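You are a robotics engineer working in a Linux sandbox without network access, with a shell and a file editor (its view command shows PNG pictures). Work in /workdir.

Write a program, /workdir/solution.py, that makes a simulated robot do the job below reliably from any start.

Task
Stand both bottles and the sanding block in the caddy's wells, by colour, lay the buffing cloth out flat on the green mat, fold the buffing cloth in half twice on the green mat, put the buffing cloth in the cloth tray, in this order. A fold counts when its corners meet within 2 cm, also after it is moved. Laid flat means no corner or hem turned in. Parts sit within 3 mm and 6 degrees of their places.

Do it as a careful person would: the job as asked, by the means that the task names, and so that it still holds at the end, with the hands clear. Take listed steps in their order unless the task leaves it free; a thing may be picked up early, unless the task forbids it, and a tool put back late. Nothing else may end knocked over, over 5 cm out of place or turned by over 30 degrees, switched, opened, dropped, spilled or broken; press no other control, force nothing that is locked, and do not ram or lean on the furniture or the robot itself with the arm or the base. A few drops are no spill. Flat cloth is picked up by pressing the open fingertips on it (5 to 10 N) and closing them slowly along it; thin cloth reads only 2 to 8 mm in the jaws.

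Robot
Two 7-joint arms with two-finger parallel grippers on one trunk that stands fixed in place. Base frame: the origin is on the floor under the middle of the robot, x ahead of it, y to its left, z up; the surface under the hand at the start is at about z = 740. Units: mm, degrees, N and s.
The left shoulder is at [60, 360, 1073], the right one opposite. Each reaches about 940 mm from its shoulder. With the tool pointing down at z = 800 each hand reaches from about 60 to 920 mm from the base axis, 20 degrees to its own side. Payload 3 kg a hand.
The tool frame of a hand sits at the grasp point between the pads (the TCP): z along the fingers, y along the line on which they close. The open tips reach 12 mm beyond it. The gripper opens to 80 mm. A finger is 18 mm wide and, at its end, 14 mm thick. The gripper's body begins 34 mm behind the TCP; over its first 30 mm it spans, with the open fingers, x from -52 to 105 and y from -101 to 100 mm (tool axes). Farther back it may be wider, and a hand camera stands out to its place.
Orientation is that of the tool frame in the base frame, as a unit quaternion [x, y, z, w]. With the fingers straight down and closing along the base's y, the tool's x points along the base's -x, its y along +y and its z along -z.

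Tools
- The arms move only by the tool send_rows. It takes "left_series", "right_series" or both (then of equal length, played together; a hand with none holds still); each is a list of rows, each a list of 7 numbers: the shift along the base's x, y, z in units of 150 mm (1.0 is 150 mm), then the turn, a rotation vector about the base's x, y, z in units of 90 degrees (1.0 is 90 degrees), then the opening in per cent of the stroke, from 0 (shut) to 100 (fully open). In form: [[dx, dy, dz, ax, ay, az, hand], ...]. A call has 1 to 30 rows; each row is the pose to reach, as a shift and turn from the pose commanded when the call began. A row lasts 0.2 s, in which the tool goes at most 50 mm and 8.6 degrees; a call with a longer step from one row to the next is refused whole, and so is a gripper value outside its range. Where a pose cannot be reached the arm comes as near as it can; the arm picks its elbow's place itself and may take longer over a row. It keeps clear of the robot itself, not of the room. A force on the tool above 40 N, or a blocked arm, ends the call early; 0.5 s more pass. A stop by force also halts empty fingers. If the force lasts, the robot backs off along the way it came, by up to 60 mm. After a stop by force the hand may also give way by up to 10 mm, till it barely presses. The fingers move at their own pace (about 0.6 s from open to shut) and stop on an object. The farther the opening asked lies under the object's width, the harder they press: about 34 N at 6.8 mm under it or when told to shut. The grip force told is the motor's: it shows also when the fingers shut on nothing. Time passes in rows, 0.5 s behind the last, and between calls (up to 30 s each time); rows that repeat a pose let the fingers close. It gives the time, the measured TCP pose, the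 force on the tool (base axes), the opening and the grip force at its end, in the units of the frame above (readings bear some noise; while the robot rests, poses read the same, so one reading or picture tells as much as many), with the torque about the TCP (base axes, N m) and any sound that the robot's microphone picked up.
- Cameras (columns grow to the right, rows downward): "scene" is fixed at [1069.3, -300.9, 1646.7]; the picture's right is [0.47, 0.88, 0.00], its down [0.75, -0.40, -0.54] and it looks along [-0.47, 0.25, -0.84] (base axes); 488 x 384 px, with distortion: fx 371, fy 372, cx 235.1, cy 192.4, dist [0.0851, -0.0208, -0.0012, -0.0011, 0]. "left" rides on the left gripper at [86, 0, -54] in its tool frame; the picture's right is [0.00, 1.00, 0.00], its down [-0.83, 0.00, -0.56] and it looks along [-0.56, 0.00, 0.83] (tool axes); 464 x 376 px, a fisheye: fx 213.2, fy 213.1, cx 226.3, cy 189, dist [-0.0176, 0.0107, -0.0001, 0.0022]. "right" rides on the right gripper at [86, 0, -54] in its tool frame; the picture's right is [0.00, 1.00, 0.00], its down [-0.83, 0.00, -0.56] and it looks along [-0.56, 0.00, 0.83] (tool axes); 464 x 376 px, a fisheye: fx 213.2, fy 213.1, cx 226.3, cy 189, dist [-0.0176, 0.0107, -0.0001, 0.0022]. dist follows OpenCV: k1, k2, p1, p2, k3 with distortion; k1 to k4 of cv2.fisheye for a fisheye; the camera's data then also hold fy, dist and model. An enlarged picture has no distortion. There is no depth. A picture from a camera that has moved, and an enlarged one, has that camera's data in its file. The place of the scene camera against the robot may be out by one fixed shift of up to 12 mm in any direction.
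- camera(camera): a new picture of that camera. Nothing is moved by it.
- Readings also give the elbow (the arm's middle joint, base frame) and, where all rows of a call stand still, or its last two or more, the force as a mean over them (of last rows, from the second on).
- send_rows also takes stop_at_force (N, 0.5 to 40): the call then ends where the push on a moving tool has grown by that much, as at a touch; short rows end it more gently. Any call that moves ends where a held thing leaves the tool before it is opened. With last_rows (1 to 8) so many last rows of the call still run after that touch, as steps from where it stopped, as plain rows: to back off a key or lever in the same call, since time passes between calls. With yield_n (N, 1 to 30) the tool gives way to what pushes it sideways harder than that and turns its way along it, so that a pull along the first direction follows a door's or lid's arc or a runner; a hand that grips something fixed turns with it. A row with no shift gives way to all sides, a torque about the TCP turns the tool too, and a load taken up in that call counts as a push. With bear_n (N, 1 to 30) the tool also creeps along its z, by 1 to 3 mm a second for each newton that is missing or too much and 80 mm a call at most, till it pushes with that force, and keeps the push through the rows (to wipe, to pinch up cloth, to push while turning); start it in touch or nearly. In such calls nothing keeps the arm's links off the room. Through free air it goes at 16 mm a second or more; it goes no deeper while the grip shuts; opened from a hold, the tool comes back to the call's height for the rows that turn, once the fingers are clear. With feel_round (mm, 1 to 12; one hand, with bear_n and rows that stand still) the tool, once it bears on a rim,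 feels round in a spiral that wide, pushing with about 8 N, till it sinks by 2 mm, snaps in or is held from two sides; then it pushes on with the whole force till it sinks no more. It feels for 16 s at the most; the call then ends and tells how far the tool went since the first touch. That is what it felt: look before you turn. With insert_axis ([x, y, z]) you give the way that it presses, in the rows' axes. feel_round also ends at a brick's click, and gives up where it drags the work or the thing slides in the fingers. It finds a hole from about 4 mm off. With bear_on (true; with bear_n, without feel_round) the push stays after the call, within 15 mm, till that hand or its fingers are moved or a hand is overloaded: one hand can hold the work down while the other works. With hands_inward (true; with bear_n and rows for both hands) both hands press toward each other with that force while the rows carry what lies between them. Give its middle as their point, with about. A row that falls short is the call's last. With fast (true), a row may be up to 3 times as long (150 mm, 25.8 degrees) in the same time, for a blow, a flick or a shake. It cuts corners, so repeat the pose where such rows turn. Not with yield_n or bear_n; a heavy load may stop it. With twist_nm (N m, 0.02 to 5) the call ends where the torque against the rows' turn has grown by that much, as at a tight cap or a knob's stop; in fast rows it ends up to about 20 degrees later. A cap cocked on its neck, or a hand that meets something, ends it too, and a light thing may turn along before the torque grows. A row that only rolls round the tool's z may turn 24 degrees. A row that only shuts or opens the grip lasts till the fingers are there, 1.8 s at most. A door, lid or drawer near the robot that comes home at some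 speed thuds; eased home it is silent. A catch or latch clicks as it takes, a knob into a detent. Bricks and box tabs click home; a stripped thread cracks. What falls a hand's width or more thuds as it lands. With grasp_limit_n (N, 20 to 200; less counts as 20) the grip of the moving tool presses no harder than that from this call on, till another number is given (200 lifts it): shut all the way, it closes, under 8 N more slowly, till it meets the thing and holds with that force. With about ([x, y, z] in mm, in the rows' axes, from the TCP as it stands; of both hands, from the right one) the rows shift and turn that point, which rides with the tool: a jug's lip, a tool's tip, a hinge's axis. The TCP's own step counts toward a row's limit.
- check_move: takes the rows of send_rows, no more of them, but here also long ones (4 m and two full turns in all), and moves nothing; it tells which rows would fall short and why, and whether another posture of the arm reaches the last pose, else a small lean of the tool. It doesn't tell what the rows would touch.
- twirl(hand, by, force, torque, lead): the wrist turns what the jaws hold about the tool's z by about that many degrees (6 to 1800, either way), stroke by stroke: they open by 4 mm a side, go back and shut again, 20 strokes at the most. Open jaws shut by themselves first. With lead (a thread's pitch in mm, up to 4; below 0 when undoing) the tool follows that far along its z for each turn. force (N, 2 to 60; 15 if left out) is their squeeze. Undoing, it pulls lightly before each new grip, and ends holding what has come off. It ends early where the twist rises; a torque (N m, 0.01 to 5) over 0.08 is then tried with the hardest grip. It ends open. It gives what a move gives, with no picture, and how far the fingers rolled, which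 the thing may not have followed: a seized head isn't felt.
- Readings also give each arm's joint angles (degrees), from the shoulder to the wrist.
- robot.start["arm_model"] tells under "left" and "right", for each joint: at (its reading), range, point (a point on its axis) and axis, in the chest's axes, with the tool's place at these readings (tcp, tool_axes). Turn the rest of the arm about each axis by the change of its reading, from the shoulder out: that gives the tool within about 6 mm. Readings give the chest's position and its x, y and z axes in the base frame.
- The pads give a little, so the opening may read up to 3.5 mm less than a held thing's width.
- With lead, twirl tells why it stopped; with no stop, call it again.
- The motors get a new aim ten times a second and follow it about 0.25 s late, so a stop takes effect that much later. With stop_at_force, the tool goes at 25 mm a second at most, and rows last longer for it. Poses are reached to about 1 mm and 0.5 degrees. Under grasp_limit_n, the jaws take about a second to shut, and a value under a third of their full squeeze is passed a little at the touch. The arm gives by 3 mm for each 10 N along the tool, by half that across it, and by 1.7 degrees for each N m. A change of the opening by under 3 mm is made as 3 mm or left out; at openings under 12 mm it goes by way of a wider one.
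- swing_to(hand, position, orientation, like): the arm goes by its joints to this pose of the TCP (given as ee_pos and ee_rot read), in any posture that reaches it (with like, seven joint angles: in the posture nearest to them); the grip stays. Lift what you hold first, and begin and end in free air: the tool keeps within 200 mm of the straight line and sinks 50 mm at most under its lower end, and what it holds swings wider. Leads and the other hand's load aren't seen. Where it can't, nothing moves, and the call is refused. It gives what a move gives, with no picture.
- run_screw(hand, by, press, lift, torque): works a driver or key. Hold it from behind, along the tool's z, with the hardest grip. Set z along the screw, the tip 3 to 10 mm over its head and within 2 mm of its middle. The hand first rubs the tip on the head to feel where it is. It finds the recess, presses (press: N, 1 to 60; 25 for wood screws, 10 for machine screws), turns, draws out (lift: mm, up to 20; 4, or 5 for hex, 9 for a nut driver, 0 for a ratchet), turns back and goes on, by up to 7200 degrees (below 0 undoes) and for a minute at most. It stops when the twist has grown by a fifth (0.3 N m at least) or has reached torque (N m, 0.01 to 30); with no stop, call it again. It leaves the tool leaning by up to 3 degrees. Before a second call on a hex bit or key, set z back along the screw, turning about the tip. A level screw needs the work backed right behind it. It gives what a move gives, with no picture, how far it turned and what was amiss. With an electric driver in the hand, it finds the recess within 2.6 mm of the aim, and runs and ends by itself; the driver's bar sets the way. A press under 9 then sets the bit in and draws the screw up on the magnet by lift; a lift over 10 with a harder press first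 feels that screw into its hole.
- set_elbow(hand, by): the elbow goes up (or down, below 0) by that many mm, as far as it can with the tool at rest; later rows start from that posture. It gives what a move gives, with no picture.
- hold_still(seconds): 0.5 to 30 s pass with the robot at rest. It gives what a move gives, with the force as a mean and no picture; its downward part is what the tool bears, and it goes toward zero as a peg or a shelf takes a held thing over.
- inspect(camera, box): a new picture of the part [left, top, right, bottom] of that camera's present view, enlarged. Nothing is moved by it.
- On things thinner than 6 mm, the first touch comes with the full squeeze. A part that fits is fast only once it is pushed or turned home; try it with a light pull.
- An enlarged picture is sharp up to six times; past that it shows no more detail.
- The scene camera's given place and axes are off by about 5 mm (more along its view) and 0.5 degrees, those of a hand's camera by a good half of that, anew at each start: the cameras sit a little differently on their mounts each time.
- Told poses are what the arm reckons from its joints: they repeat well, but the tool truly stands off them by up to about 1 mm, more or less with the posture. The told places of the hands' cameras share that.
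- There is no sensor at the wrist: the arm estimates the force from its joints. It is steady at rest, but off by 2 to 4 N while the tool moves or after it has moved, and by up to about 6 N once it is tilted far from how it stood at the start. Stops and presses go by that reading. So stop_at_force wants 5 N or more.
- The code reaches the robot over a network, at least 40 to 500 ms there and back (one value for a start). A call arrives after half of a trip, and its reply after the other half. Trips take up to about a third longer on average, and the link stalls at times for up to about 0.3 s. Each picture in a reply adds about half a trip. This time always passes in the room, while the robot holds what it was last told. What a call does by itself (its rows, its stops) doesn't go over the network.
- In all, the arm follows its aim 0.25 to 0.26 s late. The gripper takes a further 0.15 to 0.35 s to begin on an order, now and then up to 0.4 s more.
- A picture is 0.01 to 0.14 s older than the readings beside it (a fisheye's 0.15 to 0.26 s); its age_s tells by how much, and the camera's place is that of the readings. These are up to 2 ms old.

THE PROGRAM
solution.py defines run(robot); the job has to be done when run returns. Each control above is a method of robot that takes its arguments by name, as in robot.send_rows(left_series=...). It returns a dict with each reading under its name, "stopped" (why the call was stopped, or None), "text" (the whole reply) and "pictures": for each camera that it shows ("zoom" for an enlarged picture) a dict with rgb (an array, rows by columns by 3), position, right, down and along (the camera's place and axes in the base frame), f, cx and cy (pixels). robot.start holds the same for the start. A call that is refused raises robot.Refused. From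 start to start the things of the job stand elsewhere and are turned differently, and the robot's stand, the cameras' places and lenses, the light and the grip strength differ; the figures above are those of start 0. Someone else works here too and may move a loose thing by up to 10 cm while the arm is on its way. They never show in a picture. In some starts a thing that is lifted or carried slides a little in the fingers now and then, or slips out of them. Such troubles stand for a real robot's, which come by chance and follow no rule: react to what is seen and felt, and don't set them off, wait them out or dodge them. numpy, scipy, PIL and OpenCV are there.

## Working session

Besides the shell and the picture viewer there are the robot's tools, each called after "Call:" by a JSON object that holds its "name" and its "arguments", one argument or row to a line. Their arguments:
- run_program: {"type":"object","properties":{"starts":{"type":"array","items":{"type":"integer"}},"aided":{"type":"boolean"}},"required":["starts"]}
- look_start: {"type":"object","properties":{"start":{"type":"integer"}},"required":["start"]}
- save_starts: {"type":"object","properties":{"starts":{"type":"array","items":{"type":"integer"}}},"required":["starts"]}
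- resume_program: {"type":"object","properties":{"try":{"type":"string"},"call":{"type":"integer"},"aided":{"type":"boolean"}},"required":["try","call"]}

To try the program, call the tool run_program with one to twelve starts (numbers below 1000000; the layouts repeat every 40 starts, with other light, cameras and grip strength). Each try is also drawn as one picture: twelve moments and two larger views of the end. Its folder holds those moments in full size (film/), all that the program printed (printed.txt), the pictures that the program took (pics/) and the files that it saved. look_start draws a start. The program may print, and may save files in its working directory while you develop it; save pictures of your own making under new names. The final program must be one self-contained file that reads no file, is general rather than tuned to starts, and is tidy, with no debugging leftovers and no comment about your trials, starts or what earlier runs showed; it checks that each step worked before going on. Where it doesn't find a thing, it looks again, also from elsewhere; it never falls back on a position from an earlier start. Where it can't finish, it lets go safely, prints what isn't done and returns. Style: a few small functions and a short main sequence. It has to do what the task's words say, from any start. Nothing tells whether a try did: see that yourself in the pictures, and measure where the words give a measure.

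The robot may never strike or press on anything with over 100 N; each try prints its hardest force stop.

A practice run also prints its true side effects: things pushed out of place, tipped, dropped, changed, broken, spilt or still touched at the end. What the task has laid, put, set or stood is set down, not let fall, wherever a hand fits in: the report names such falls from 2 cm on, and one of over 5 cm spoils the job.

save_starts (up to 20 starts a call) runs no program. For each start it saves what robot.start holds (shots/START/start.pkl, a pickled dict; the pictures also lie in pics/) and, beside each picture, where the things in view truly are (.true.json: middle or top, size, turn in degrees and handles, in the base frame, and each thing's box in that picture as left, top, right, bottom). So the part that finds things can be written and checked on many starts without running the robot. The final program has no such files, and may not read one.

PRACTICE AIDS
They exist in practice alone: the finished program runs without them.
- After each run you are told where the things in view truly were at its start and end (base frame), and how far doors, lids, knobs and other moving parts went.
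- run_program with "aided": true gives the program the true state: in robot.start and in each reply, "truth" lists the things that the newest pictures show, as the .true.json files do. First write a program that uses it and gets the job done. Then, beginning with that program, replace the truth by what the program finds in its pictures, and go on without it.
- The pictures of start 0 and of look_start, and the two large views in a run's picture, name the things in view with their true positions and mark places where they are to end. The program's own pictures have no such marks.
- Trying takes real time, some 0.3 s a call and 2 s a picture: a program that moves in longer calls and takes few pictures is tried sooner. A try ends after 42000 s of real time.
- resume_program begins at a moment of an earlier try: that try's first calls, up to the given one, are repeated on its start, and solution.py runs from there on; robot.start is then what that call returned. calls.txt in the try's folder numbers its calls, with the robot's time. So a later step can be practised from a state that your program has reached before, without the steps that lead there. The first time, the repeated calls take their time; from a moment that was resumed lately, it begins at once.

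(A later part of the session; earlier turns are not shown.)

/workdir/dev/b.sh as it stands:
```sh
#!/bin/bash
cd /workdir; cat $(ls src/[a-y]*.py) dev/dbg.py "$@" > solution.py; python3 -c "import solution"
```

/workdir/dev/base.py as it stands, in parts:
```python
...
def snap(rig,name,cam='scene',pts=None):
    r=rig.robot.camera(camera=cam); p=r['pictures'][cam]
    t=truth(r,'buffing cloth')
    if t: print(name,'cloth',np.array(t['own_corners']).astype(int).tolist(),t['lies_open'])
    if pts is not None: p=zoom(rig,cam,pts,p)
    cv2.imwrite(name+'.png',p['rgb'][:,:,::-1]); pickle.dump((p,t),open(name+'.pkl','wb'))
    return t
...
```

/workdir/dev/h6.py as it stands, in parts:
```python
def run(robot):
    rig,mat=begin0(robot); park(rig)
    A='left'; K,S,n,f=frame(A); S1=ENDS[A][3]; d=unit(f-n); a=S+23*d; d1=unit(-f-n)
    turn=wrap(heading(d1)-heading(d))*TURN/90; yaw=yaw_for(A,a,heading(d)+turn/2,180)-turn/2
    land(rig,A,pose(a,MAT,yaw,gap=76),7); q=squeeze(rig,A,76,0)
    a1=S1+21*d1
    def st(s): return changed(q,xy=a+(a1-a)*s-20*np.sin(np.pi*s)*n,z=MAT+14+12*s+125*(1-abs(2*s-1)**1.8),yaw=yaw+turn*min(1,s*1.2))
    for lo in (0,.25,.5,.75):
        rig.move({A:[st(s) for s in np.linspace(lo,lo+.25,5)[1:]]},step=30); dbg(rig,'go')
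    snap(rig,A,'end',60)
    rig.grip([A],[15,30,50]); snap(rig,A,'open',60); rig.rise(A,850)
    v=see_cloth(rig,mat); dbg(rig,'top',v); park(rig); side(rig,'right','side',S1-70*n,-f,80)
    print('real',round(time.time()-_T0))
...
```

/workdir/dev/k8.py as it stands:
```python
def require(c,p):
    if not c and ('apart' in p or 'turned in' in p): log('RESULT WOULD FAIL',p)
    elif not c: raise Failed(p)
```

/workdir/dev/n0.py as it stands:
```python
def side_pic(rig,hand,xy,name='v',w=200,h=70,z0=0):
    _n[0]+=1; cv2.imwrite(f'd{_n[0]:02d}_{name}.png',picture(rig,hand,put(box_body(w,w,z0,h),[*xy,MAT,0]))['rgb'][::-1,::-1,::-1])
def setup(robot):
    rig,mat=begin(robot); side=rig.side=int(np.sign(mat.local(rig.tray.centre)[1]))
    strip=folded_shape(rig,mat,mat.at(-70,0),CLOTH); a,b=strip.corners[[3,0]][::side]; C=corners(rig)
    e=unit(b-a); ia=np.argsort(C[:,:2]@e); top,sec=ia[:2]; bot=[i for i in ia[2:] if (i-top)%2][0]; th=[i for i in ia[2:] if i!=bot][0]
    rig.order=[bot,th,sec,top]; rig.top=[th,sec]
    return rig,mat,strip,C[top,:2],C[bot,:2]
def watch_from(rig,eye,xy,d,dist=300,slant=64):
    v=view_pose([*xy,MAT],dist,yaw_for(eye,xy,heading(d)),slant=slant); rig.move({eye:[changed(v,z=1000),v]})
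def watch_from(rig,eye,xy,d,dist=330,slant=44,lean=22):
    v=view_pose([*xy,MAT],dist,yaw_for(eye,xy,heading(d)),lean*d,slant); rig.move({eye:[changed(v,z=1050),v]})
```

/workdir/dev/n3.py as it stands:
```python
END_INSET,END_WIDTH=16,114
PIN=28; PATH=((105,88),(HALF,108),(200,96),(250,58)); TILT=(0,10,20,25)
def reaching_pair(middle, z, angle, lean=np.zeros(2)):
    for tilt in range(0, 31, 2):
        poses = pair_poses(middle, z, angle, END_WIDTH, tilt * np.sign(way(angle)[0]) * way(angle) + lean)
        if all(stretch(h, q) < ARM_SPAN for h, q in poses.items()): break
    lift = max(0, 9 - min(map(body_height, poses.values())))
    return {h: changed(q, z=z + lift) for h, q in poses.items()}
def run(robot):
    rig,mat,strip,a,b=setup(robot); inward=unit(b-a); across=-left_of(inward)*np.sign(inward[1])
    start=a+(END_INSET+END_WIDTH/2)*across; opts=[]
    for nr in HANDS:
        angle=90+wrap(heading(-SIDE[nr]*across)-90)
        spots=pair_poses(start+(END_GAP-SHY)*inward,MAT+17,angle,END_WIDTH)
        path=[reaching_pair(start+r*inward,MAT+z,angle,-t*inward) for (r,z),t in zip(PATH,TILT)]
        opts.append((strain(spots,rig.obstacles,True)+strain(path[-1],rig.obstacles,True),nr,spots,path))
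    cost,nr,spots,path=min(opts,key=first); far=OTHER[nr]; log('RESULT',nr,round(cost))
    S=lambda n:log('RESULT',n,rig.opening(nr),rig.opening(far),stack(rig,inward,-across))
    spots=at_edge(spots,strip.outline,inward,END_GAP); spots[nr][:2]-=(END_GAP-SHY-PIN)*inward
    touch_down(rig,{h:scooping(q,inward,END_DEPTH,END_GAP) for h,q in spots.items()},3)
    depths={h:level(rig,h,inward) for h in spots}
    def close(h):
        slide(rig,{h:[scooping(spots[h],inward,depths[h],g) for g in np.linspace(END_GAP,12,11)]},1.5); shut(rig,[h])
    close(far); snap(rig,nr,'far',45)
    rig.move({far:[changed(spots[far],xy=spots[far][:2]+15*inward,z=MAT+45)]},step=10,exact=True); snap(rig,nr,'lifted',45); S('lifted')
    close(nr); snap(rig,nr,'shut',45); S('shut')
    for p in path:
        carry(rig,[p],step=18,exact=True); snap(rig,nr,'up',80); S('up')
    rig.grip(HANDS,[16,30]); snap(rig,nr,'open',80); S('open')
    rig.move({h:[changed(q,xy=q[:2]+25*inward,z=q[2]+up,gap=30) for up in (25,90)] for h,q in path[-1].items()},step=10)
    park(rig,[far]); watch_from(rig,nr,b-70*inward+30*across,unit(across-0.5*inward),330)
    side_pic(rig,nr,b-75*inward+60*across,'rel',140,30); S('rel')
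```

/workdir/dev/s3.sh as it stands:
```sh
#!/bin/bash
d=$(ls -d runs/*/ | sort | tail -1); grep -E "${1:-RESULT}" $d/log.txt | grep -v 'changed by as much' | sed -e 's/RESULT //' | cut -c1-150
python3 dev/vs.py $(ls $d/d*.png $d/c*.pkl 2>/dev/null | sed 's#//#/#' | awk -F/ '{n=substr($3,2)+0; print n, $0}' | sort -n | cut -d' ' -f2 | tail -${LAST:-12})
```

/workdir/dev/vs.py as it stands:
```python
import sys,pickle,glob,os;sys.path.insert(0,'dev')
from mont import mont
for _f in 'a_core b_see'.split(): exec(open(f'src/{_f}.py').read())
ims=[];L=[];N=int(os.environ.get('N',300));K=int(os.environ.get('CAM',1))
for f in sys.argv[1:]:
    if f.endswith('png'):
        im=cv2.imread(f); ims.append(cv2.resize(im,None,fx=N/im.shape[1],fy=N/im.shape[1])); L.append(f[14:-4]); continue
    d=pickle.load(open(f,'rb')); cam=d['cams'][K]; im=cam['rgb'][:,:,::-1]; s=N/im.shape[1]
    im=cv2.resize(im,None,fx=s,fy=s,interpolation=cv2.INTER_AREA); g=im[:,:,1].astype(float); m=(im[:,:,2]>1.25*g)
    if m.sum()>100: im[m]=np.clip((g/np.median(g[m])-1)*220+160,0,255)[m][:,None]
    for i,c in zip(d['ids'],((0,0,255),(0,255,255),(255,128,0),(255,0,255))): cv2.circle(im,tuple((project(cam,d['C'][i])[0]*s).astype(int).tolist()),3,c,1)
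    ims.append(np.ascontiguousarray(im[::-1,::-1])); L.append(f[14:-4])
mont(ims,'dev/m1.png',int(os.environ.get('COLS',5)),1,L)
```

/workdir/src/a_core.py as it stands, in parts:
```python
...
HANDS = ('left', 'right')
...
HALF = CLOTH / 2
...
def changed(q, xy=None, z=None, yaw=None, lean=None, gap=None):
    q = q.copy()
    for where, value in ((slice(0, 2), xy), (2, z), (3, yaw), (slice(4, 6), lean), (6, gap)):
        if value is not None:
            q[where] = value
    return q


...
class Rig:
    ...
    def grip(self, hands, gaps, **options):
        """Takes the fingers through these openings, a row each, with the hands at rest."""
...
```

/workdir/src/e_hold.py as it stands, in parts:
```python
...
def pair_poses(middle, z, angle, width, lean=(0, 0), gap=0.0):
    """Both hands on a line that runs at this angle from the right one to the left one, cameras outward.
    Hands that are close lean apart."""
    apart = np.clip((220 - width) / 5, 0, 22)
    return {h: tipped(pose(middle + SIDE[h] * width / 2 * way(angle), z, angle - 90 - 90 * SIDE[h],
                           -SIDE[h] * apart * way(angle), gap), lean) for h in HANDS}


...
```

View /workdir/dev/m1.png

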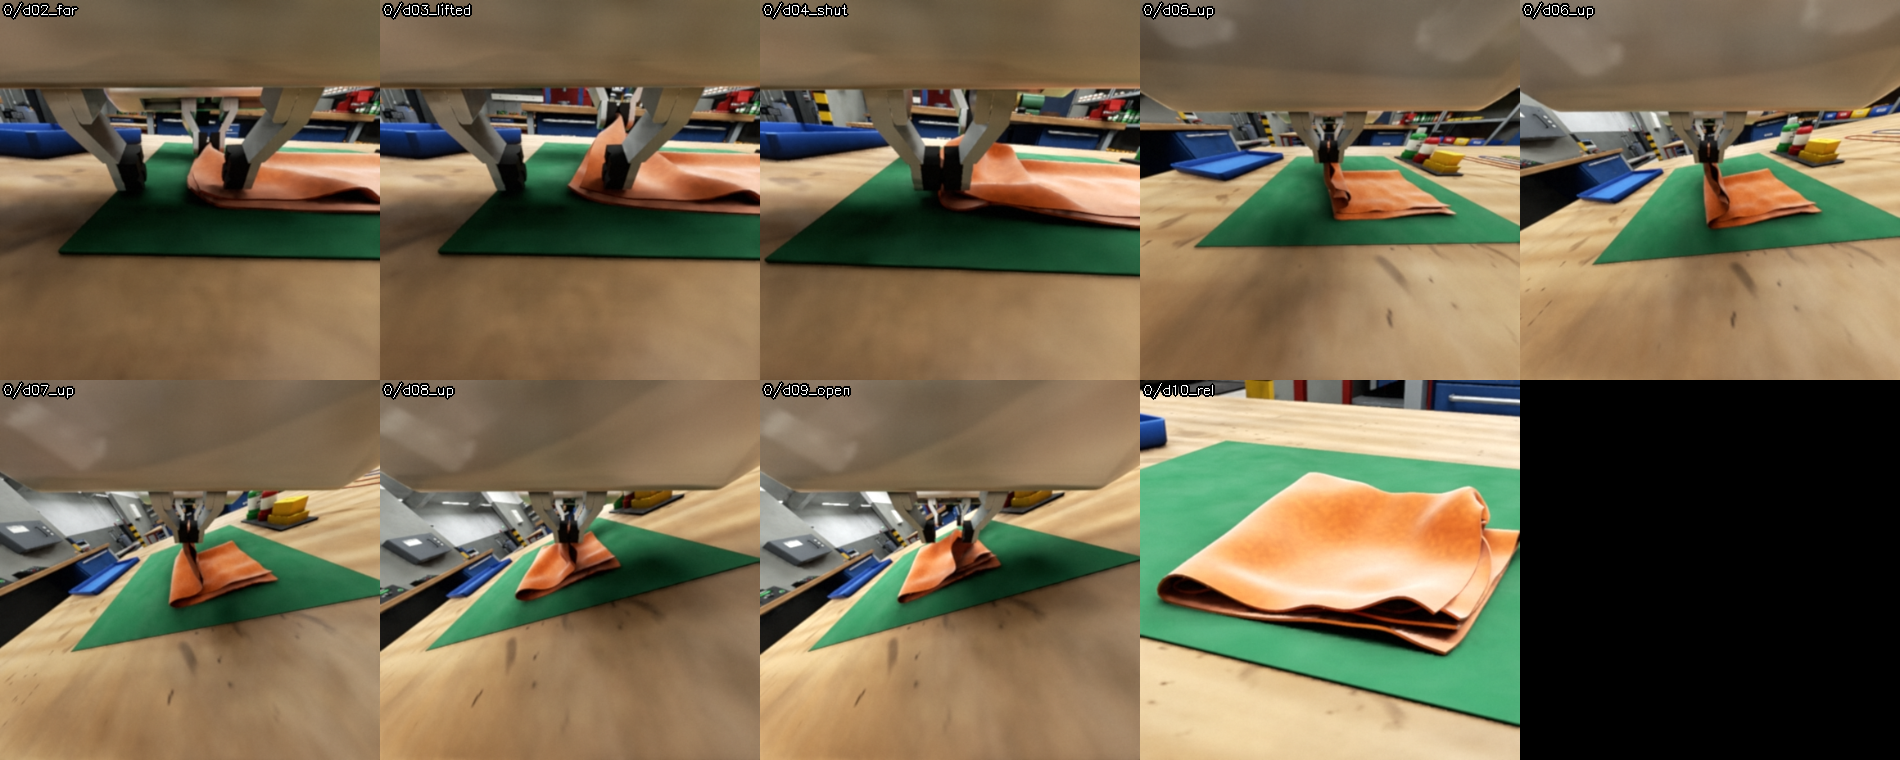

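```bash
cd /workdir && python3 - <<'E'
s=open('dev/n3.py').read()
s=s.replace("PATH=((105,88),(HALF,108),(200,96),(250,58)); TILT=(0,10,20,25)","PATH=((105,88),(HALF,108),(200,96),(262,50)); TILT=(0,0,0,0)")
s=s.replace("poses = pair_poses(middle, z, angle, END_WIDTH,","poses = pair_poses(middle, z, angle, END_WIDTH+8,").replace("reaching_pair(start+r*inward,","reaching_pair(start+r*inward-4*across,")
s=s.replace("snap(rig,nr,'up',80); S('up')","S('up')").replace("    rig.grip(HANDS,[16,30])","    snap(rig,nr,'up',60); rig.grip(HANDS,[16,30])").replace("'open',80","'open',60").replace("PIN=28","PIN=32")
s=s.replace("[changed(q,xy=q[:2]+25*inward,z=q[2]+up,gap=30) for up in (25,90)]","[changed(q,xy=q[:2]+35*inward,z=q[2]+up,gap=30) for up in (5,90)]")
open('dev/n3.py','w').write(s)
E
dev/b.sh dev/q.py dev/k8.py dev/n0.py dev/n3.py; ls shots | tr '\n' ' '; ls shots/0 shots/0/pics
```

```text
0 1 10 11 12 13 14 15 16 17 18 19 2 3 4 5 6 7 8 9 shots/0:
pics
start.pkl

shots/0/pics:
000_left.json
000_left.png
000_left.true.json
000_right.json
000_right.png
000_right.true.json
000_scene.json
000_scene.png
000_scene.true.json
```

Call:
{"name": "resume_program", "arguments": {
  "try": "156_start0",
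  "call": 220,
  "aided": true
}}

```text
start 0: the program ran to its end; ended at 577 s after 38 calls; force stops 0; side effects: none; picture: runs/161_start0/film.png
truly, at the start (base frame, mm): polish bottle middle [852.0, -316.0, 790.0], turned -155.0 degrees; sealant bottle middle [525.0, -319.0, 786.0], turned 58.0 degrees; sanding block middle [676.0, -437.0, 763.0], turned -91.0 degrees; buffing cloth middle [568.0, 45.0, 763.0], its own corners [[608.0, -19.0, 743.0], [663.0, 52.0, 767.0], [519.0, 28.0, 743.0], [504.0, -41.0, 753.0]], 22% lying open; green mat top [609.0, -15.0, 742.0], turned 90.0 degrees; cloth tray top [691.0, 353.0, 744.0], turned 73.0 degrees; polishing caddy middle [680.0, -285.0, 754.0], turned -180.0 degrees; red plug middle [583.0, -530.0, 746.0], turned 90.0 degrees; right lamp cluster middle [485.0, -601.0, 804.0], turned 90.0 degrees; red plug middle [583.0, -580.0, 746.0], turned 90.0 degrees; red test lead middle [702.0, -555.0, 742.0]; cloth tray middle [691.0, 353.0, 752.0], turned 73.0 degrees; blue plug middle [583.0, -630.0, 746.0], turned 90.0 degrees; blue plug middle [583.0, -680.0, 746.0], turned 90.0 degrees
truly, at the end (base frame, mm): polish bottle middle [742.0, -285.0, 798.0], turned -51.0 degrees; sealant bottle middle [684.0, -285.0, 794.0], turned 30.0 degrees; sanding block middle [623.0, -286.0, 771.0], turned 1.0 degrees; buffing cloth middle [533.0, -80.0, 750.0], its own corners [[462.0, -161.0, 751.0], [464.0, -148.0, 749.0], [455.0, -147.0, 744.0], [566.0, -19.0, 776.0]], 25% lying open; green mat top [609.0, -15.0, 742.0], turned 90.0 degrees; cloth tray top [691.0, 353.0, 744.0], turned 73.0 degrees; polishing caddy middle [680.0, -285.0, 754.0], turned -180.0 degrees; right lamp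 cluster middle [485.0, -601.0, 804.0], turned 90.0 degrees
```

```bash
cd /workdir && N=310 COLS=6 dev/s3.sh 'RESULT|shut|level|STOP|ROOM' | grep -v '^d[0-9]'
```

```text
shape [152. 302.] 6 4 call 7
left 100
  level left -0.7
  level left -0.0
  level right 0.02
  STOP call 20 stopped in row 11 (right hand): the held thing left the tool; the commanded pose is now the measured one
  shut [2.9] call 21
lifted 44.5 2.7 1,-10,6 -282,-18,4 -287,-14,6 => (288, 288)
  shut [1.7] call 26
shut 1.7 2.7 1,-10,5 -270,-25,9 -268,-22,4 => (272, 272)
up 1.5 2.7 1,-10,4 -183,-16,76 -258,-62,10 => (265, 265)
up 1.5 2.7 1,-10,4 -140,-17,96 -218,-99,9 => (239, 240)
up 1.5 2.7 1,-10,4 -87,-16,83 -184,-110,10 => (215, 215)
up 1.5 2.7 1,-10,5 -26,-17,39 -136,-112,26 => (176, 178)
open 29.6 29.8 1,-9,5 13,-7,7 -131,-110,31 => (177, 178)
rel 79.8 79.8 1,-9,5 14,-7,7 -129,-110,32 => (176, 178)
```

View /workdir/dev/m1.png

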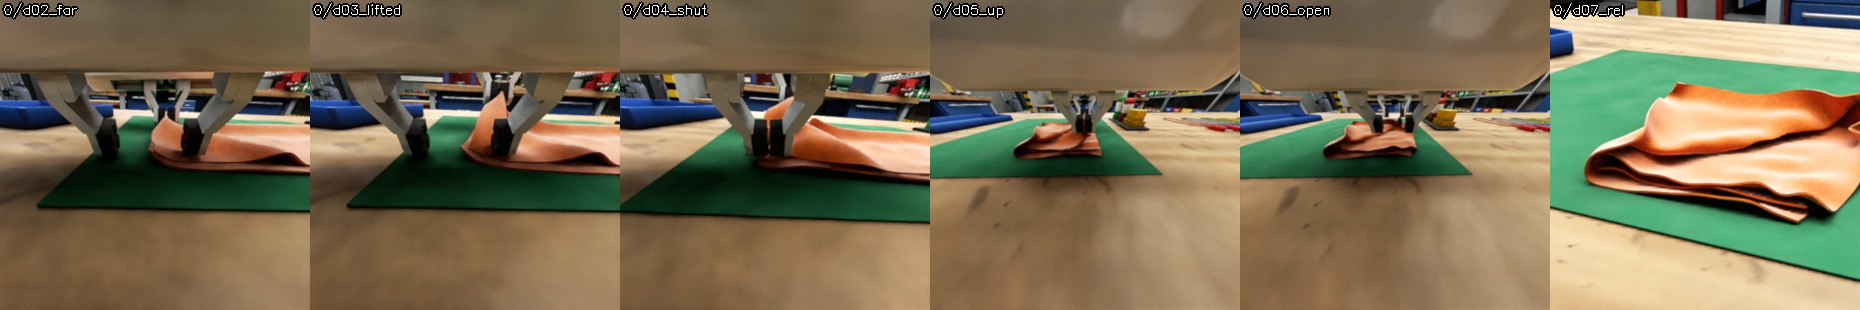

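```bash
cd /workdir; wc -l src/*.py; cat src/a_core.py src/e_hold.py
```

```text
  293 src/a_core.py
  186 src/b_see.py
  212 src/c1_partsee.py
  204 src/c2_parts.py
  165 src/d1_clothsee.py
   80 src/d2_stack.py
  204 src/e_hold.py
  225 src/f_spread.py
  187 src/g_fold.py
   51 src/h_main.py
 1807 total
import itertools
from functools import partial

import cv2
import numpy as np
from scipy import ndimage, optimize
from scipy.spatial.transform import Rotation as Rot

HANDS = ('left', 'right')
SIDE = {'left': 1, 'right': -1}
OTHER = {'left': 'right', 'right': 'left'}
SHOULDER = {h: np.array([60.0, 360.0 * SIDE[h], 1073.0]) for h in HANDS}
UPPER_ARM, FOREARM = 327.0, 393.0
ARM_SPAN = 703.0        # shoulder to wrist, a little short of the stretched arm
TIP = 12.0              # fingertips beyond the TCP
BENCH = 740.0
MAT, MAT_SIZE = 742.0, (380.0, 400.0)
CLOTH = 296.0           # side of the square cloth
HALF = CLOTH / 2
TRAY_SIZE, TRAY_FLOOR, TRAY_RIM = 210.0, 744.0, 765.0
CLEAR = 1190.0          # TCP height above everything on the bench
LENS = np.array([86.0, 0.0, -54.0])     # hand camera in the tool frame
BODY = np.array([[(-23, -102, -105), (23, 102, -34)],       # boxes round the gripper, its camera and the wrist
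                 [(-53, -24, -105), (105, 24, -49)], [(-62, -62, -280), (62, 62, -105)]])


class Failed(Exception):
    """A step could not be done."""


def require(condition, problem):
    if not condition:
        raise Failed(problem)


# ---------------------------------------------------------------- geometry

def first(entry):
    return entry[0]


def norm(v):
    return float(np.linalg.norm(v))


def unit(v):
    return np.asarray(v, float) / (norm(v) + 1e-9)


def wrap(angle, period=360):
    return (angle + period / 2) % period - period / 2


def heading(v):
    return float(np.degrees(np.arctan2(v[1], v[0])))


def way(angle):
    return np.array([np.cos(np.radians(angle)), np.sin(np.radians(angle))])


def left_of(v):
    return np.array([-v[1], v[0]])


class Rect:
    """A rectangle on the bench; its axis u points away from the robot, v to the left."""

    def __init__(self, centre, angle, size):
        quarter = round(angle / 90)
        self.centre, self.angle = np.asarray(centre[:2], float), angle - 90 * quarter
        self.size = np.array(size[::-1] if quarter % 2 else size, float)
        self.axes = np.array([way(self.angle), way(self.angle + 90)])

    def at(self, u, v):
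        return self.centre + np.array([u, v]) @ self.axes

    def local(self, xy):
        return (np.asarray(xy) - self.centre) @ self.axes.T

    def inset(self, xy):
        """How far inside the border points lie."""
        return (self.size / 2 - np.abs(self.local(xy))).min(-1)


def pose(xy, z, yaw=0.0, lean=(0, 0), gap=80.0):
    """A hand's pose: place, turn about the vertical, the way the fingers lean (degrees), opening."""
    return np.array([xy[0], xy[1], z, yaw, lean[0], lean[1], gap], float)


def changed(q, xy=None, z=None, yaw=None, lean=None, gap=None):
    q = q.copy()
    for where, value in ((slice(0, 2), xy), (2, z), (3, yaw), (slice(4, 6), lean), (6, gap)):
        if value is not None:
            q[where] = value
    return q


def tool_rot(q):
    return (Rot.from_rotvec([q[5], -q[4], 0], degrees=True) * Rot.from_euler('z', q[3], degrees=True)
            * Rot.from_quat([0, 1, 0, 0]))


def finger_way(q):
    tilt = np.radians(np.hypot(q[4], q[5]))
    return np.array([*unit(q[4:6]) * np.sin(tilt), -np.cos(tilt)])


def outward(hand, xy):
    return unit(np.asarray(xy[:2]) - SHOULDER[hand][:2])


def nearer_hand(xy):
    return 'left' if xy[1] > 0 else 'right'


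def stretch(hand, q):
    """Distance from the shoulder to the wrist that a pose needs."""
    axis = finger_way(q)
    v = q[:3] - 207 * axis - SHOULDER[hand]
    along = v @ axis
    return float(np.hypot(along, norm(v - along * axis) - 88))


def wrist_bend(hand, q):
    """Angle between the forearm and the fingers; near zero the wrist would have to spin round."""
    lean = q[4:6] @ outward(hand, q)
    wrist = [norm(q[:2] - SHOULDER[hand][:2]), q[2] - SHOULDER[hand][2]] + 207 * way(90 + lean) - 88 * way(lean)
    cosine = (norm(wrist) ** 2 + FOREARM ** 2 - UPPER_ARM ** 2) / (2 * norm(wrist) * FOREARM)
    return 78 + heading(wrist) - np.degrees(np.arccos(min(cosine, 1))) - lean


def body_height(q):
    """How high the lowest point of the hand, fingers apart, is over the bench."""
    return q[2] - BENCH + (BODY * tool_rot(q).as_matrix()[2]).min(1).sum(1).min()


def leaned_out(hand, q, span=ARM_SPAN):
    """The pose with the fingers leaning outward as far as the arm's length calls for, and lifted if it has to be."""
    best = q
    for extra in range(1, 60):
        if stretch(hand, best) <= span:
            break
        trial = changed(q, lean=q[4:6] + extra * outward(hand, q))
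        if stretch(hand, trial) > stretch(hand, best):
            break
        best = trial
    return q if best is q else changed(best, z=q[2] + max(0, 8 - body_height(best)))


def easy_yaw(hand, xy):
    """The yaw at which the last joint is in the middle of its range."""
    return heading(outward(hand, xy)) - 45 * SIDE[hand]


def yaw_for(hand, xy, yaw, period=360):
    return easy_yaw(hand, xy) + wrap(yaw - easy_yaw(hand, xy), period)


def clearance(q, points):
    """How near the hand comes to any of the points and, fingers apart, to the bench."""
    local = (points - q[:3]) @ tool_rot(q).as_matrix()
    local[:, 1] = np.abs(local[:, 1])
    pad = q[6] / 2
    boxes = np.array([[(-9, pad, -12), (9, pad + 15, TIP)], [(-12, pad, -34), (12, pad + 28, -12)], *BODY])
    outside = np.maximum(boxes[:, None, 0] - local, local - boxes[:, None, 1])
    return float(min(body_height(q), (np.linalg.norm(np.maximum(outside, 0), axis=2) + np.minimum(outside.max(2), 0)).min()))


def awkwardness(hand, q, obstacles):
    """A cost that is small for a roomy pose in easy reach, and over 100 for one that cannot be taken."""
    room, far = clearance(q, obstacles), stretch(hand, q)
    twist = abs(q[3] - easy_yaw(hand, q))
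    return (max(0, 20 - room) + 30 * max(0, 6 - room) + 0.2 * max(0, far - ARM_SPAN + 25) + 20 * max(0, far - ARM_SPAN)
            + 0.02 * twist + 4 * max(0, twist - 140) + 2 * max(0, 18 - wrist_bend(hand, q)))


# ---------------------------------------------------------------- the arms

def row(position, rotation, q):
    """The row that takes a hand from a position and rotation to a pose."""
    return [*((q[:3] - position) / 150).tolist(), *((tool_rot(q) * rotation.inv()).as_rotvec(degrees=True) / 90).tolist(),
            float(np.clip(q[6] / 0.8, 0, 100))]


class Rig:
    """Moves the hands through absolute poses and keeps the newest readings."""

    def __init__(self, robot):
        self.robot = robot
        self.read = robot.start
        self.mount = {h: np.zeros(6) for h in HANDS}
        self.obstacles = np.zeros((1, 3))
        self.aim = {h: self.measured(h, min(self.opening(h), 80.0)) for h in HANDS}

    def pos(self, hand):
        return np.array(self.read[hand + '_ee_pos'], float)

    def rot(self, hand):
        return Rot.from_quat(self.read[hand + '_ee_rot'])

    def opening(self, hand):
        return float(self.read[hand + '_opening'])

    def measured(self, hand, gap):
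        p, axis = self.pos(hand), self.rot(hand).apply([0, 0, 1])
        q = pose(p, p[2], 0, unit(axis[:2]) * np.degrees(np.arccos(np.clip(-axis[2], -1, 1))), gap)
        roll = (tool_rot(q).inv() * self.rot(hand)).as_rotvec(degrees=True)[2]
        return changed(q, yaw=yaw_for(hand, p, -roll))

    def trace(self, ways, step, span):
        """Poses, one a row, along straight lines through each hand's waypoints."""
        now = {h: self.measured(h, self.aim[h][6]) for h in ways}
        rows = {h: [] for h in ways}
        for i in range(max(len(w) for w in ways.values())):
            goal = {h: w[min(i, len(w) - 1)] for h, w in ways.items()}
            part = np.linspace(0, 1, 41)
            fine = {h: np.array([leaned_out(h, now[h] + (goal[h] - now[h]) * t, span) if t else now[h] for t in part])
                    for h in ways}
            cost = np.full(40, 1e-4)
            for path in fine.values():
                d = np.diff(path, axis=0)
                turn = np.hypot(d[:, 3], np.hypot(d[:, 4], d[:, 5])) + 0.3 * np.hypot(d[:, 4], d[:, 5])
                cost = np.maximum(cost, np.maximum(np.linalg.norm(d[:, :3], axis=1) / step, turn / 7.8))
            run = np.r_[0, np.cumsum(cost)]
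            marks = np.linspace(0, run[-1], int(np.ceil(run[-1])) + 1)[1:]
            for h, path in fine.items():
                rows[h] += list(np.array([np.interp(marks, run, column) for column in path.T]).T)
                now[h] = path[-1]
        return rows

    def move(self, ways, step=45.0, hold=0, exact=False, **options):
        """ways: {hand: [pose, ...]}. Unless exact, far hands lean outward. Returns why it was stopped, or None."""
        rows = {h: r + [r[-1]] * hold for h, r in self.trace(ways, step, np.inf if exact else ARM_SPAN).items()}
        for h in ways:
            least = min(1, clearance(self.measured(h, self.aim[h][6]), self.obstacles) - 1)
            if min(clearance(q, self.obstacles) for q in rows[h]) < least:
                log('  NO ROOM', h, min(rows[h], key=lambda q: clearance(q, self.obstacles)).round().tolist())
                return 'no room'
        base = {h: (self.pos(h), self.rot(h)) for h in ways}
        self.aim.update({h: w[-1].copy() for h, w in ways.items()})
        for begin in range(0, len(next(iter(rows.values()))), 30):
            series = {}
            for h in ways:
                part, (p, r) = rows[h][begin:begin + 30], base[h]
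                series[h + '_series'] = [row(p, r, q) for q in part]
                base[h] = (part[-1][:3], tool_rot(part[-1]))
            self.read = self.robot.send_rows(**series, **options)
            if self.read['stopped'] or any(norm(self.pos(h) - base[h][0]) > 9 for h in ways):
                return self.read['stopped'] or 'out of reach'
        return None

    def rise(self, hand, z):
        return self.move({hand: [changed(self.measured(hand, self.aim[hand][6]), z=z)]}, step=25, exact=True)

    def settle(self, hand, elbow=0):
        """In free air, swings an arm that is wound up or short of its aim into a plain posture,
        with the elbow this far inward."""
        joints, q = self.read[hand + '_joint angles'], leaned_out(hand, self.aim[hand])
        if abs(joints[2] + elbow) > 18 or abs(joints[4]) > 80 or norm(self.pos(hand) - q[:3]) > 9:
            out = heading(outward(hand, q))
            plain = [elbow - SIDE[hand] * out, joints[1], -elbow, joints[3], 0, 70, float(SIDE[hand] * (q[3] - out))]
            t = self.read['t']  # DBG
            try:
                self.read = self.robot.swing_to(hand=hand, position=q[:3].tolist(),
                                                orientation=tool_rot(q).as_quat().tolist(), like=plain)
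            except self.robot.Refused:
                self.aim[hand] = self.measured(hand, q[6])
            log('settle', hand, joints, '->', self.read[hand + '_joint angles'], round(self.read['t'] - t, 1), self.read['stopped'])

    def grip(self, hands, gaps, **options):
        """Takes the fingers through these openings, a row each, with the hands at rest."""
        rows = [[0, 0, 0, 0, 0, 0, float(g / 0.8)] for g in gaps]
        self.read = self.robot.send_rows(**{h + '_series': rows for h in hands}, **options)
        for h in hands:
            self.aim[h][6] = gaps[-1]
        return self.read['stopped']


def parked(hand):
    return pose((440, 420 * SIDE[hand]), CLEAR)


def park(rig, hands=HANDS):
    rig.move({h: [changed(rig.aim[h], z=max(rig.aim[h][2], 950)), parked(h)] for h in hands})
    for hand in hands:
        rig.settle(hand)


def make_way(rig, hand):
    """Parks the other hand, unless it is parked."""
    if norm(rig.aim[OTHER[hand]][:3] - parked(OTHER[hand])[:3]) > 1:
        park(rig, [OTHER[hand]])


# ---------------------------------------------------------------- holding the cloth

FINGER = 13.0           # thickness of a fingertip
SHY = 5.0               # a scoop's outer fingertip lands this far off the edge


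def holds(rig, hands):
    return all(rig.opening(h) > 0.8 for h in hands)


def tipped(q, lean):
    """The pose with the whole hand turned about a level axis."""
    turned_to = Rot.from_rotvec([lean[1], -lean[0], 0], degrees=True) * tool_rot(q)
    axis = turned_to.apply([0, 0, 1])
    q = changed(q, lean=unit(axis[:2]) * np.degrees(np.arccos(np.clip(-axis[2], -1, 1))))
    return changed(q, yaw=q[3] - (tool_rot(q).inv() * turned_to).as_rotvec(degrees=True)[2])


def resting(q, floor):
    """The pose at the height at which the lowest edge of the fingertips is on a floor."""
    return changed(q, z=floor + np.abs(tool_rot(q).as_matrix()[2]) @ [9, q[6] / 2 + FINGER, TIP])


def pair_poses(middle, z, angle, width, lean=(0, 0), gap=0.0):
    """Both hands on a line that runs at this angle from the right one to the left one, cameras outward.
    Hands that are close lean apart."""
    apart = np.clip((220 - width) / 5, 0, 22)
    return {h: tipped(pose(middle + SIDE[h] * width / 2 * way(angle), z, angle - 90 - 90 * SIDE[h],
                           -SIDE[h] * apart * way(angle), gap), lean) for h in HANDS}


def strain(poses, obstacles, exact=False):
    """The awkwardness of one hand's pose or of both, with what it costs to have one hand behind the other."""
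    taken = {h: q if exact else leaned_out(h, q) for h, q in poses.items()}
    cost = sum(awkwardness(h, q, obstacles) + 0.3 * norm(q[4:6] - poses[h][4:6]) + q[2] - poses[h][2]
               for h, q in taken.items())
    if len(poses) > 1:
        left, right = poses['left'], poses['right']
        limit = 98 - 0.085 * (left[0] + right[0] - 1200) - 0.03 * (left[2] - MAT)
        cost += 0.16 * max(0, abs(wrap(heading(left - right) - 90)) + 28 - limit) ** 2
    return cost


def carry(rig, stations, **how):
    """Takes the holding hands through stations of poses. Tells whether they got there with the cloth."""
    stopped = rig.move({h: [s[h] for s in stations] for h in stations[0]}, **{'step': 30, **how})
    return not stopped and holds(rig, stations[0])


def swing(middle, angle, goal, goal_angle, z, width):
    return [pair_poses(middle + (goal - middle) * t, z, angle + (goal_angle - angle) * t, width)
            for t in np.linspace(0, 1, 2 + int(abs(goal_angle - angle) / 8))]


def touch_down(rig, spots, depth):
    """Sets the open fingertips gently on the mat, or on cloth that is at most this deep."""
    for h in spots:
        make_way(rig, h)
    if (rig.move({h: [changed(rig.aim[h], z=max(rig.aim[h][2], 950)), changed(q, z=950)] for h, q in spots.items()})
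            or rig.move({h: [resting(q, MAT + 70), resting(q, MAT + depth + 14), resting(q, MAT + depth + 4)]
                         for h, q in spots.items()}, step=30, exact=True)):
        return False
    for h, q in spots.items():
        rig.move({h: [resting(q, MAT - 1.5)]}, step=1.4, exact=True, stop_at_force=12)
    for h, q in spots.items():
        rig.grip([h], [q[6]] * 2, bear_n=7)
    log('  pressed', [(round(float(rig.pos(h)[2] - resting(q, MAT)[2]), 1), rig.read[h + '_ft_force'][2], round(float(rig.rot(h).inv().apply(rig.read[h + '_moment'])[0]), 2)) for h, q in spots.items()])
    return True


def shut(rig, hands):
    """Closes the fingers slowly, and eases their press on the mat as they meet. Tells whether they hold the cloth."""
    for _ in range(3):
        gap = min(rig.opening(h) for h in hands)
        if gap < 22 or not rig.grip(hands, np.linspace(gap - 6, 12, int(gap / 7))):
            break
    rig.read = rig.robot.send_rows(**{h + '_series': [[0, 0, up / 150, 0, 0, 0, 0] for up in (1, 2, 2, 2.5, 3, 3)]
                                      for h in hands}, grasp_limit_n=30)
    if rig.read['stopped']:
        rig.grip(hands, [0])
    for h in hands:
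        rig.aim[h] = rig.measured(h, 0)
    log('  shut', [rig.opening(h) for h in hands], 'call', rig.robot.calls)
    return holds(rig, hands)


def pinch(rig, spots, depth):
    """Presses the open fingertips on the cloth and closes them along it, which raises a ridge in its top layer."""
    return touch_down(rig, spots, depth) and shut(rig, spots)


def scooping(q, inward, depth, gap):
    """From the pose in which the fingers end shut: the one at this opening that has the inner fingertip
    on cloth of this depth and the outer one on the mat."""
    slope = depth / (FINGER + max(gap, 20))
    q = tipped(changed(q, xy=q[:2] - gap / 2 * inward, gap=gap), np.degrees(slope) * inward)
    return changed(q, z=MAT + depth - slope * gap / 2 + np.abs(tool_rot(q).as_matrix()[2]) @ [9, 0, TIP])


def level(rig, hand, inward):
    """Tilts a hand till both fingertips bear alike. Returns how much higher the inner one is."""
    gap = rig.aim[hand][6]
    for _ in range(5):
        rig.grip([hand], [gap] * 3, bear_n=14)
        force = np.array(rig.read[hand + '_ft_force'])
        moment = 1000 * np.array(rig.read[hand + '_moment']) + np.cross([0, 0, TIP], force)
        bias = moment[:2] @ left_of(inward) / max(force[2], 3) / (gap + FINGER) * 2
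        log('  level', hand, round(bias, 2))
        if abs(bias) < 0.42:
            break
        turn = 0.7 * np.clip(bias, -1, 1) * left_of(inward) / 90
        rig.read = rig.robot.send_rows(**{hand + '_series': [[0, 0, 0, *turn.tolist(), 0, gap / 0.8]]})
    axis = rig.rot(hand).apply([0, 1, 0])
    return axis[2] * np.sign(axis[:2] @ inward) * (gap + FINGER)


def slide(rig, paths, ease=0.0):
    """Takes hands that press on the cloth through poses, counted from where they are. The fingers lag, so they are a row ahead."""
    rig.read = rig.robot.send_rows(**{
        h + '_series': [row(path[0][:3], tool_rot(path[0]), changed(a, z=a[2] + ease, gap=b[6]))
                        for a, b in zip(path, path[1:] + path[-1:])] for h, path in paths.items()})
    for h, path in paths.items():
        rig.aim[h] = rig.measured(h, path[-1][6])


def scoop(rig, spots, inward, depth, gap):
    """Takes all layers at an edge: the inner fingertip pins them while the outer one gathers them along the mat."""
    if not touch_down(rig, {h: scooping(q, inward, depth, gap) for h, q in spots.items()}, 3):
        return False
    depths = {h: level(rig, h, inward) for h in spots}
    log('  depth', np.round(list(depths.values()), 1), gap)
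    slide(rig, {h: [scooping(q, inward, depths[h], g) for g in np.linspace(gap, 12, int(gap / 4))] for h, q in spots.items()}, 1.5)
    return shut(rig, spots)


def scoop_old(rig, spots, inward, depth, gap):
    paths = {h: [scooping(q, inward, depth, g) for g in np.linspace(gap, 12, int(gap / 5))] for h, q in spots.items()}
    if not touch_down(rig, {h: path[0] for h, path in paths.items()}, 3):
        return False
    log('  depth old', gap)
    rig.read = rig.robot.send_rows(**{h + '_series': [row(path[0][:3], tool_rot(path[0]), q) for q in path[1:]]
                                      for h, path in paths.items()})
    return shut(rig, spots)


def smooth(rig, edge, inward, depth):
    """Unrolls an edge that is curled up: the inner fingertip pins the cloth while the outer one sweeps out over it."""
    def sweep(hand, turn, tilt):
        q = pose(pin, 0, yaw_for(hand, pin, heading(inward) + turn), tilt * left_of(inward))
        path = [resting(tipped(changed(q, xy=pin - gap / 2 * inward, gap=gap), -2.3 * inward), MAT) for gap in np.linspace(12, 78, 10)]
        cost = max(awkwardness(hand, p, rig.obstacles) for p in path[::3]) + abs(tilt) + 5 * (hand != nearer_hand(pin))
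        return cost, hand, path

    pin = edge + 70 * inward
    cost, hand, path = min(itertools.starmap(sweep, itertools.product(HANDS, (90, -90), (0, 15, -15, 30, -30))), key=first)
    log('  smooth', hand, edge.round(), round(cost))
    if cost < 140:
        if touch_down(rig, {hand: path[0]}, depth + 3):
            slide(rig, {hand: path})
        rig.rise(hand, MAT + 70)


def nudge(rig, xy, inward, shift, floor):
    """Slides the cloth at a point near a corner along under the shut fingertips."""
    shift = shift * min(1, 35 / norm(shift))
    options = [(awkwardness(h, q, rig.obstacles) + tilt + turn % 180 / 9 + 9 * (h != nearer_hand(xy)), h, q)
               for h in HANDS for turn in range(0, 360, 90) for tilt in (0, 15, 30)
               for q in [resting(pose(xy, 0, yaw_for(h, xy, heading(inward) + turn), tilt * outward(h, xy), 0), floor)]]
    _, hand, q = min(options, key=lambda o: o[0] + 0.02 * abs(o[2][3] - rig.aim[o[1]][3]))
    make_way(rig, hand)
    if not (rig.move({hand: [changed(rig.aim[hand], z=max(rig.aim[hand][2], 900)), changed(q, z=900)]})
            or rig.move({hand: [changed(q, z=q[2] + 30), changed(q, z=q[2] + 9)]}, step=30, hold=1, exact=True)):
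        f0 = rig.read[hand + '_ft_force'][2]  # DBG
        rig.move({hand: [changed(q, z=q[2] + 1)]}, step=0.9, exact=True, stop_at_force=5)
        log('  nudge', shift.round(), round(rig.pos(hand)[2] - q[2], 1), f0, rig.read[hand + '_ft_force'][2])
        slide(rig, {hand: [changed(q, xy=xy + t * shift) for t in np.linspace(0, 1, 4 + int(norm(shift) / 4))]}, -1)
    rig.rise(hand, floor + 80)
    rig.aim[hand][6] = 80


def let_go(rig, hands, gap=30):
    """Opens the fingers and draws them back."""
    gap = max(gap, *(rig.aim[h][6] for h in hands))
    rig.grip(hands, [gap, gap])
    ways = {}
    for h in hands:
        q = rig.measured(h, gap)
        q[:3] -= 40 * finger_way(q)
        ways[h] = [q, changed(q, z=q[2] + 60)]
    rig.move(ways, step=25)


def put_down(rig, mat):
    """Lowers whatever still hangs in a hand onto the mat and lets go."""
    for hand in sorted(HANDS, key=lambda h: (holds(rig, [h]), h == nearer_hand(mat.centre))):
        if rig.aim[hand][6] < 1:
            q = rig.measured(hand, 0)
            if holds(rig, [hand]) and q[2] > MAT + 60 and rig.aim[OTHER[hand]][6] > 1:
                park(rig, [OTHER[hand]])
                q = changed(q, xy=mat.at(*np.clip(mat.local(q[:2]), -80, 40)), lean=(0, 0))
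                rig.move({hand: [q, changed(q, z=MAT + 60)]}, step=30)
            let_go(rig, [hand])
```

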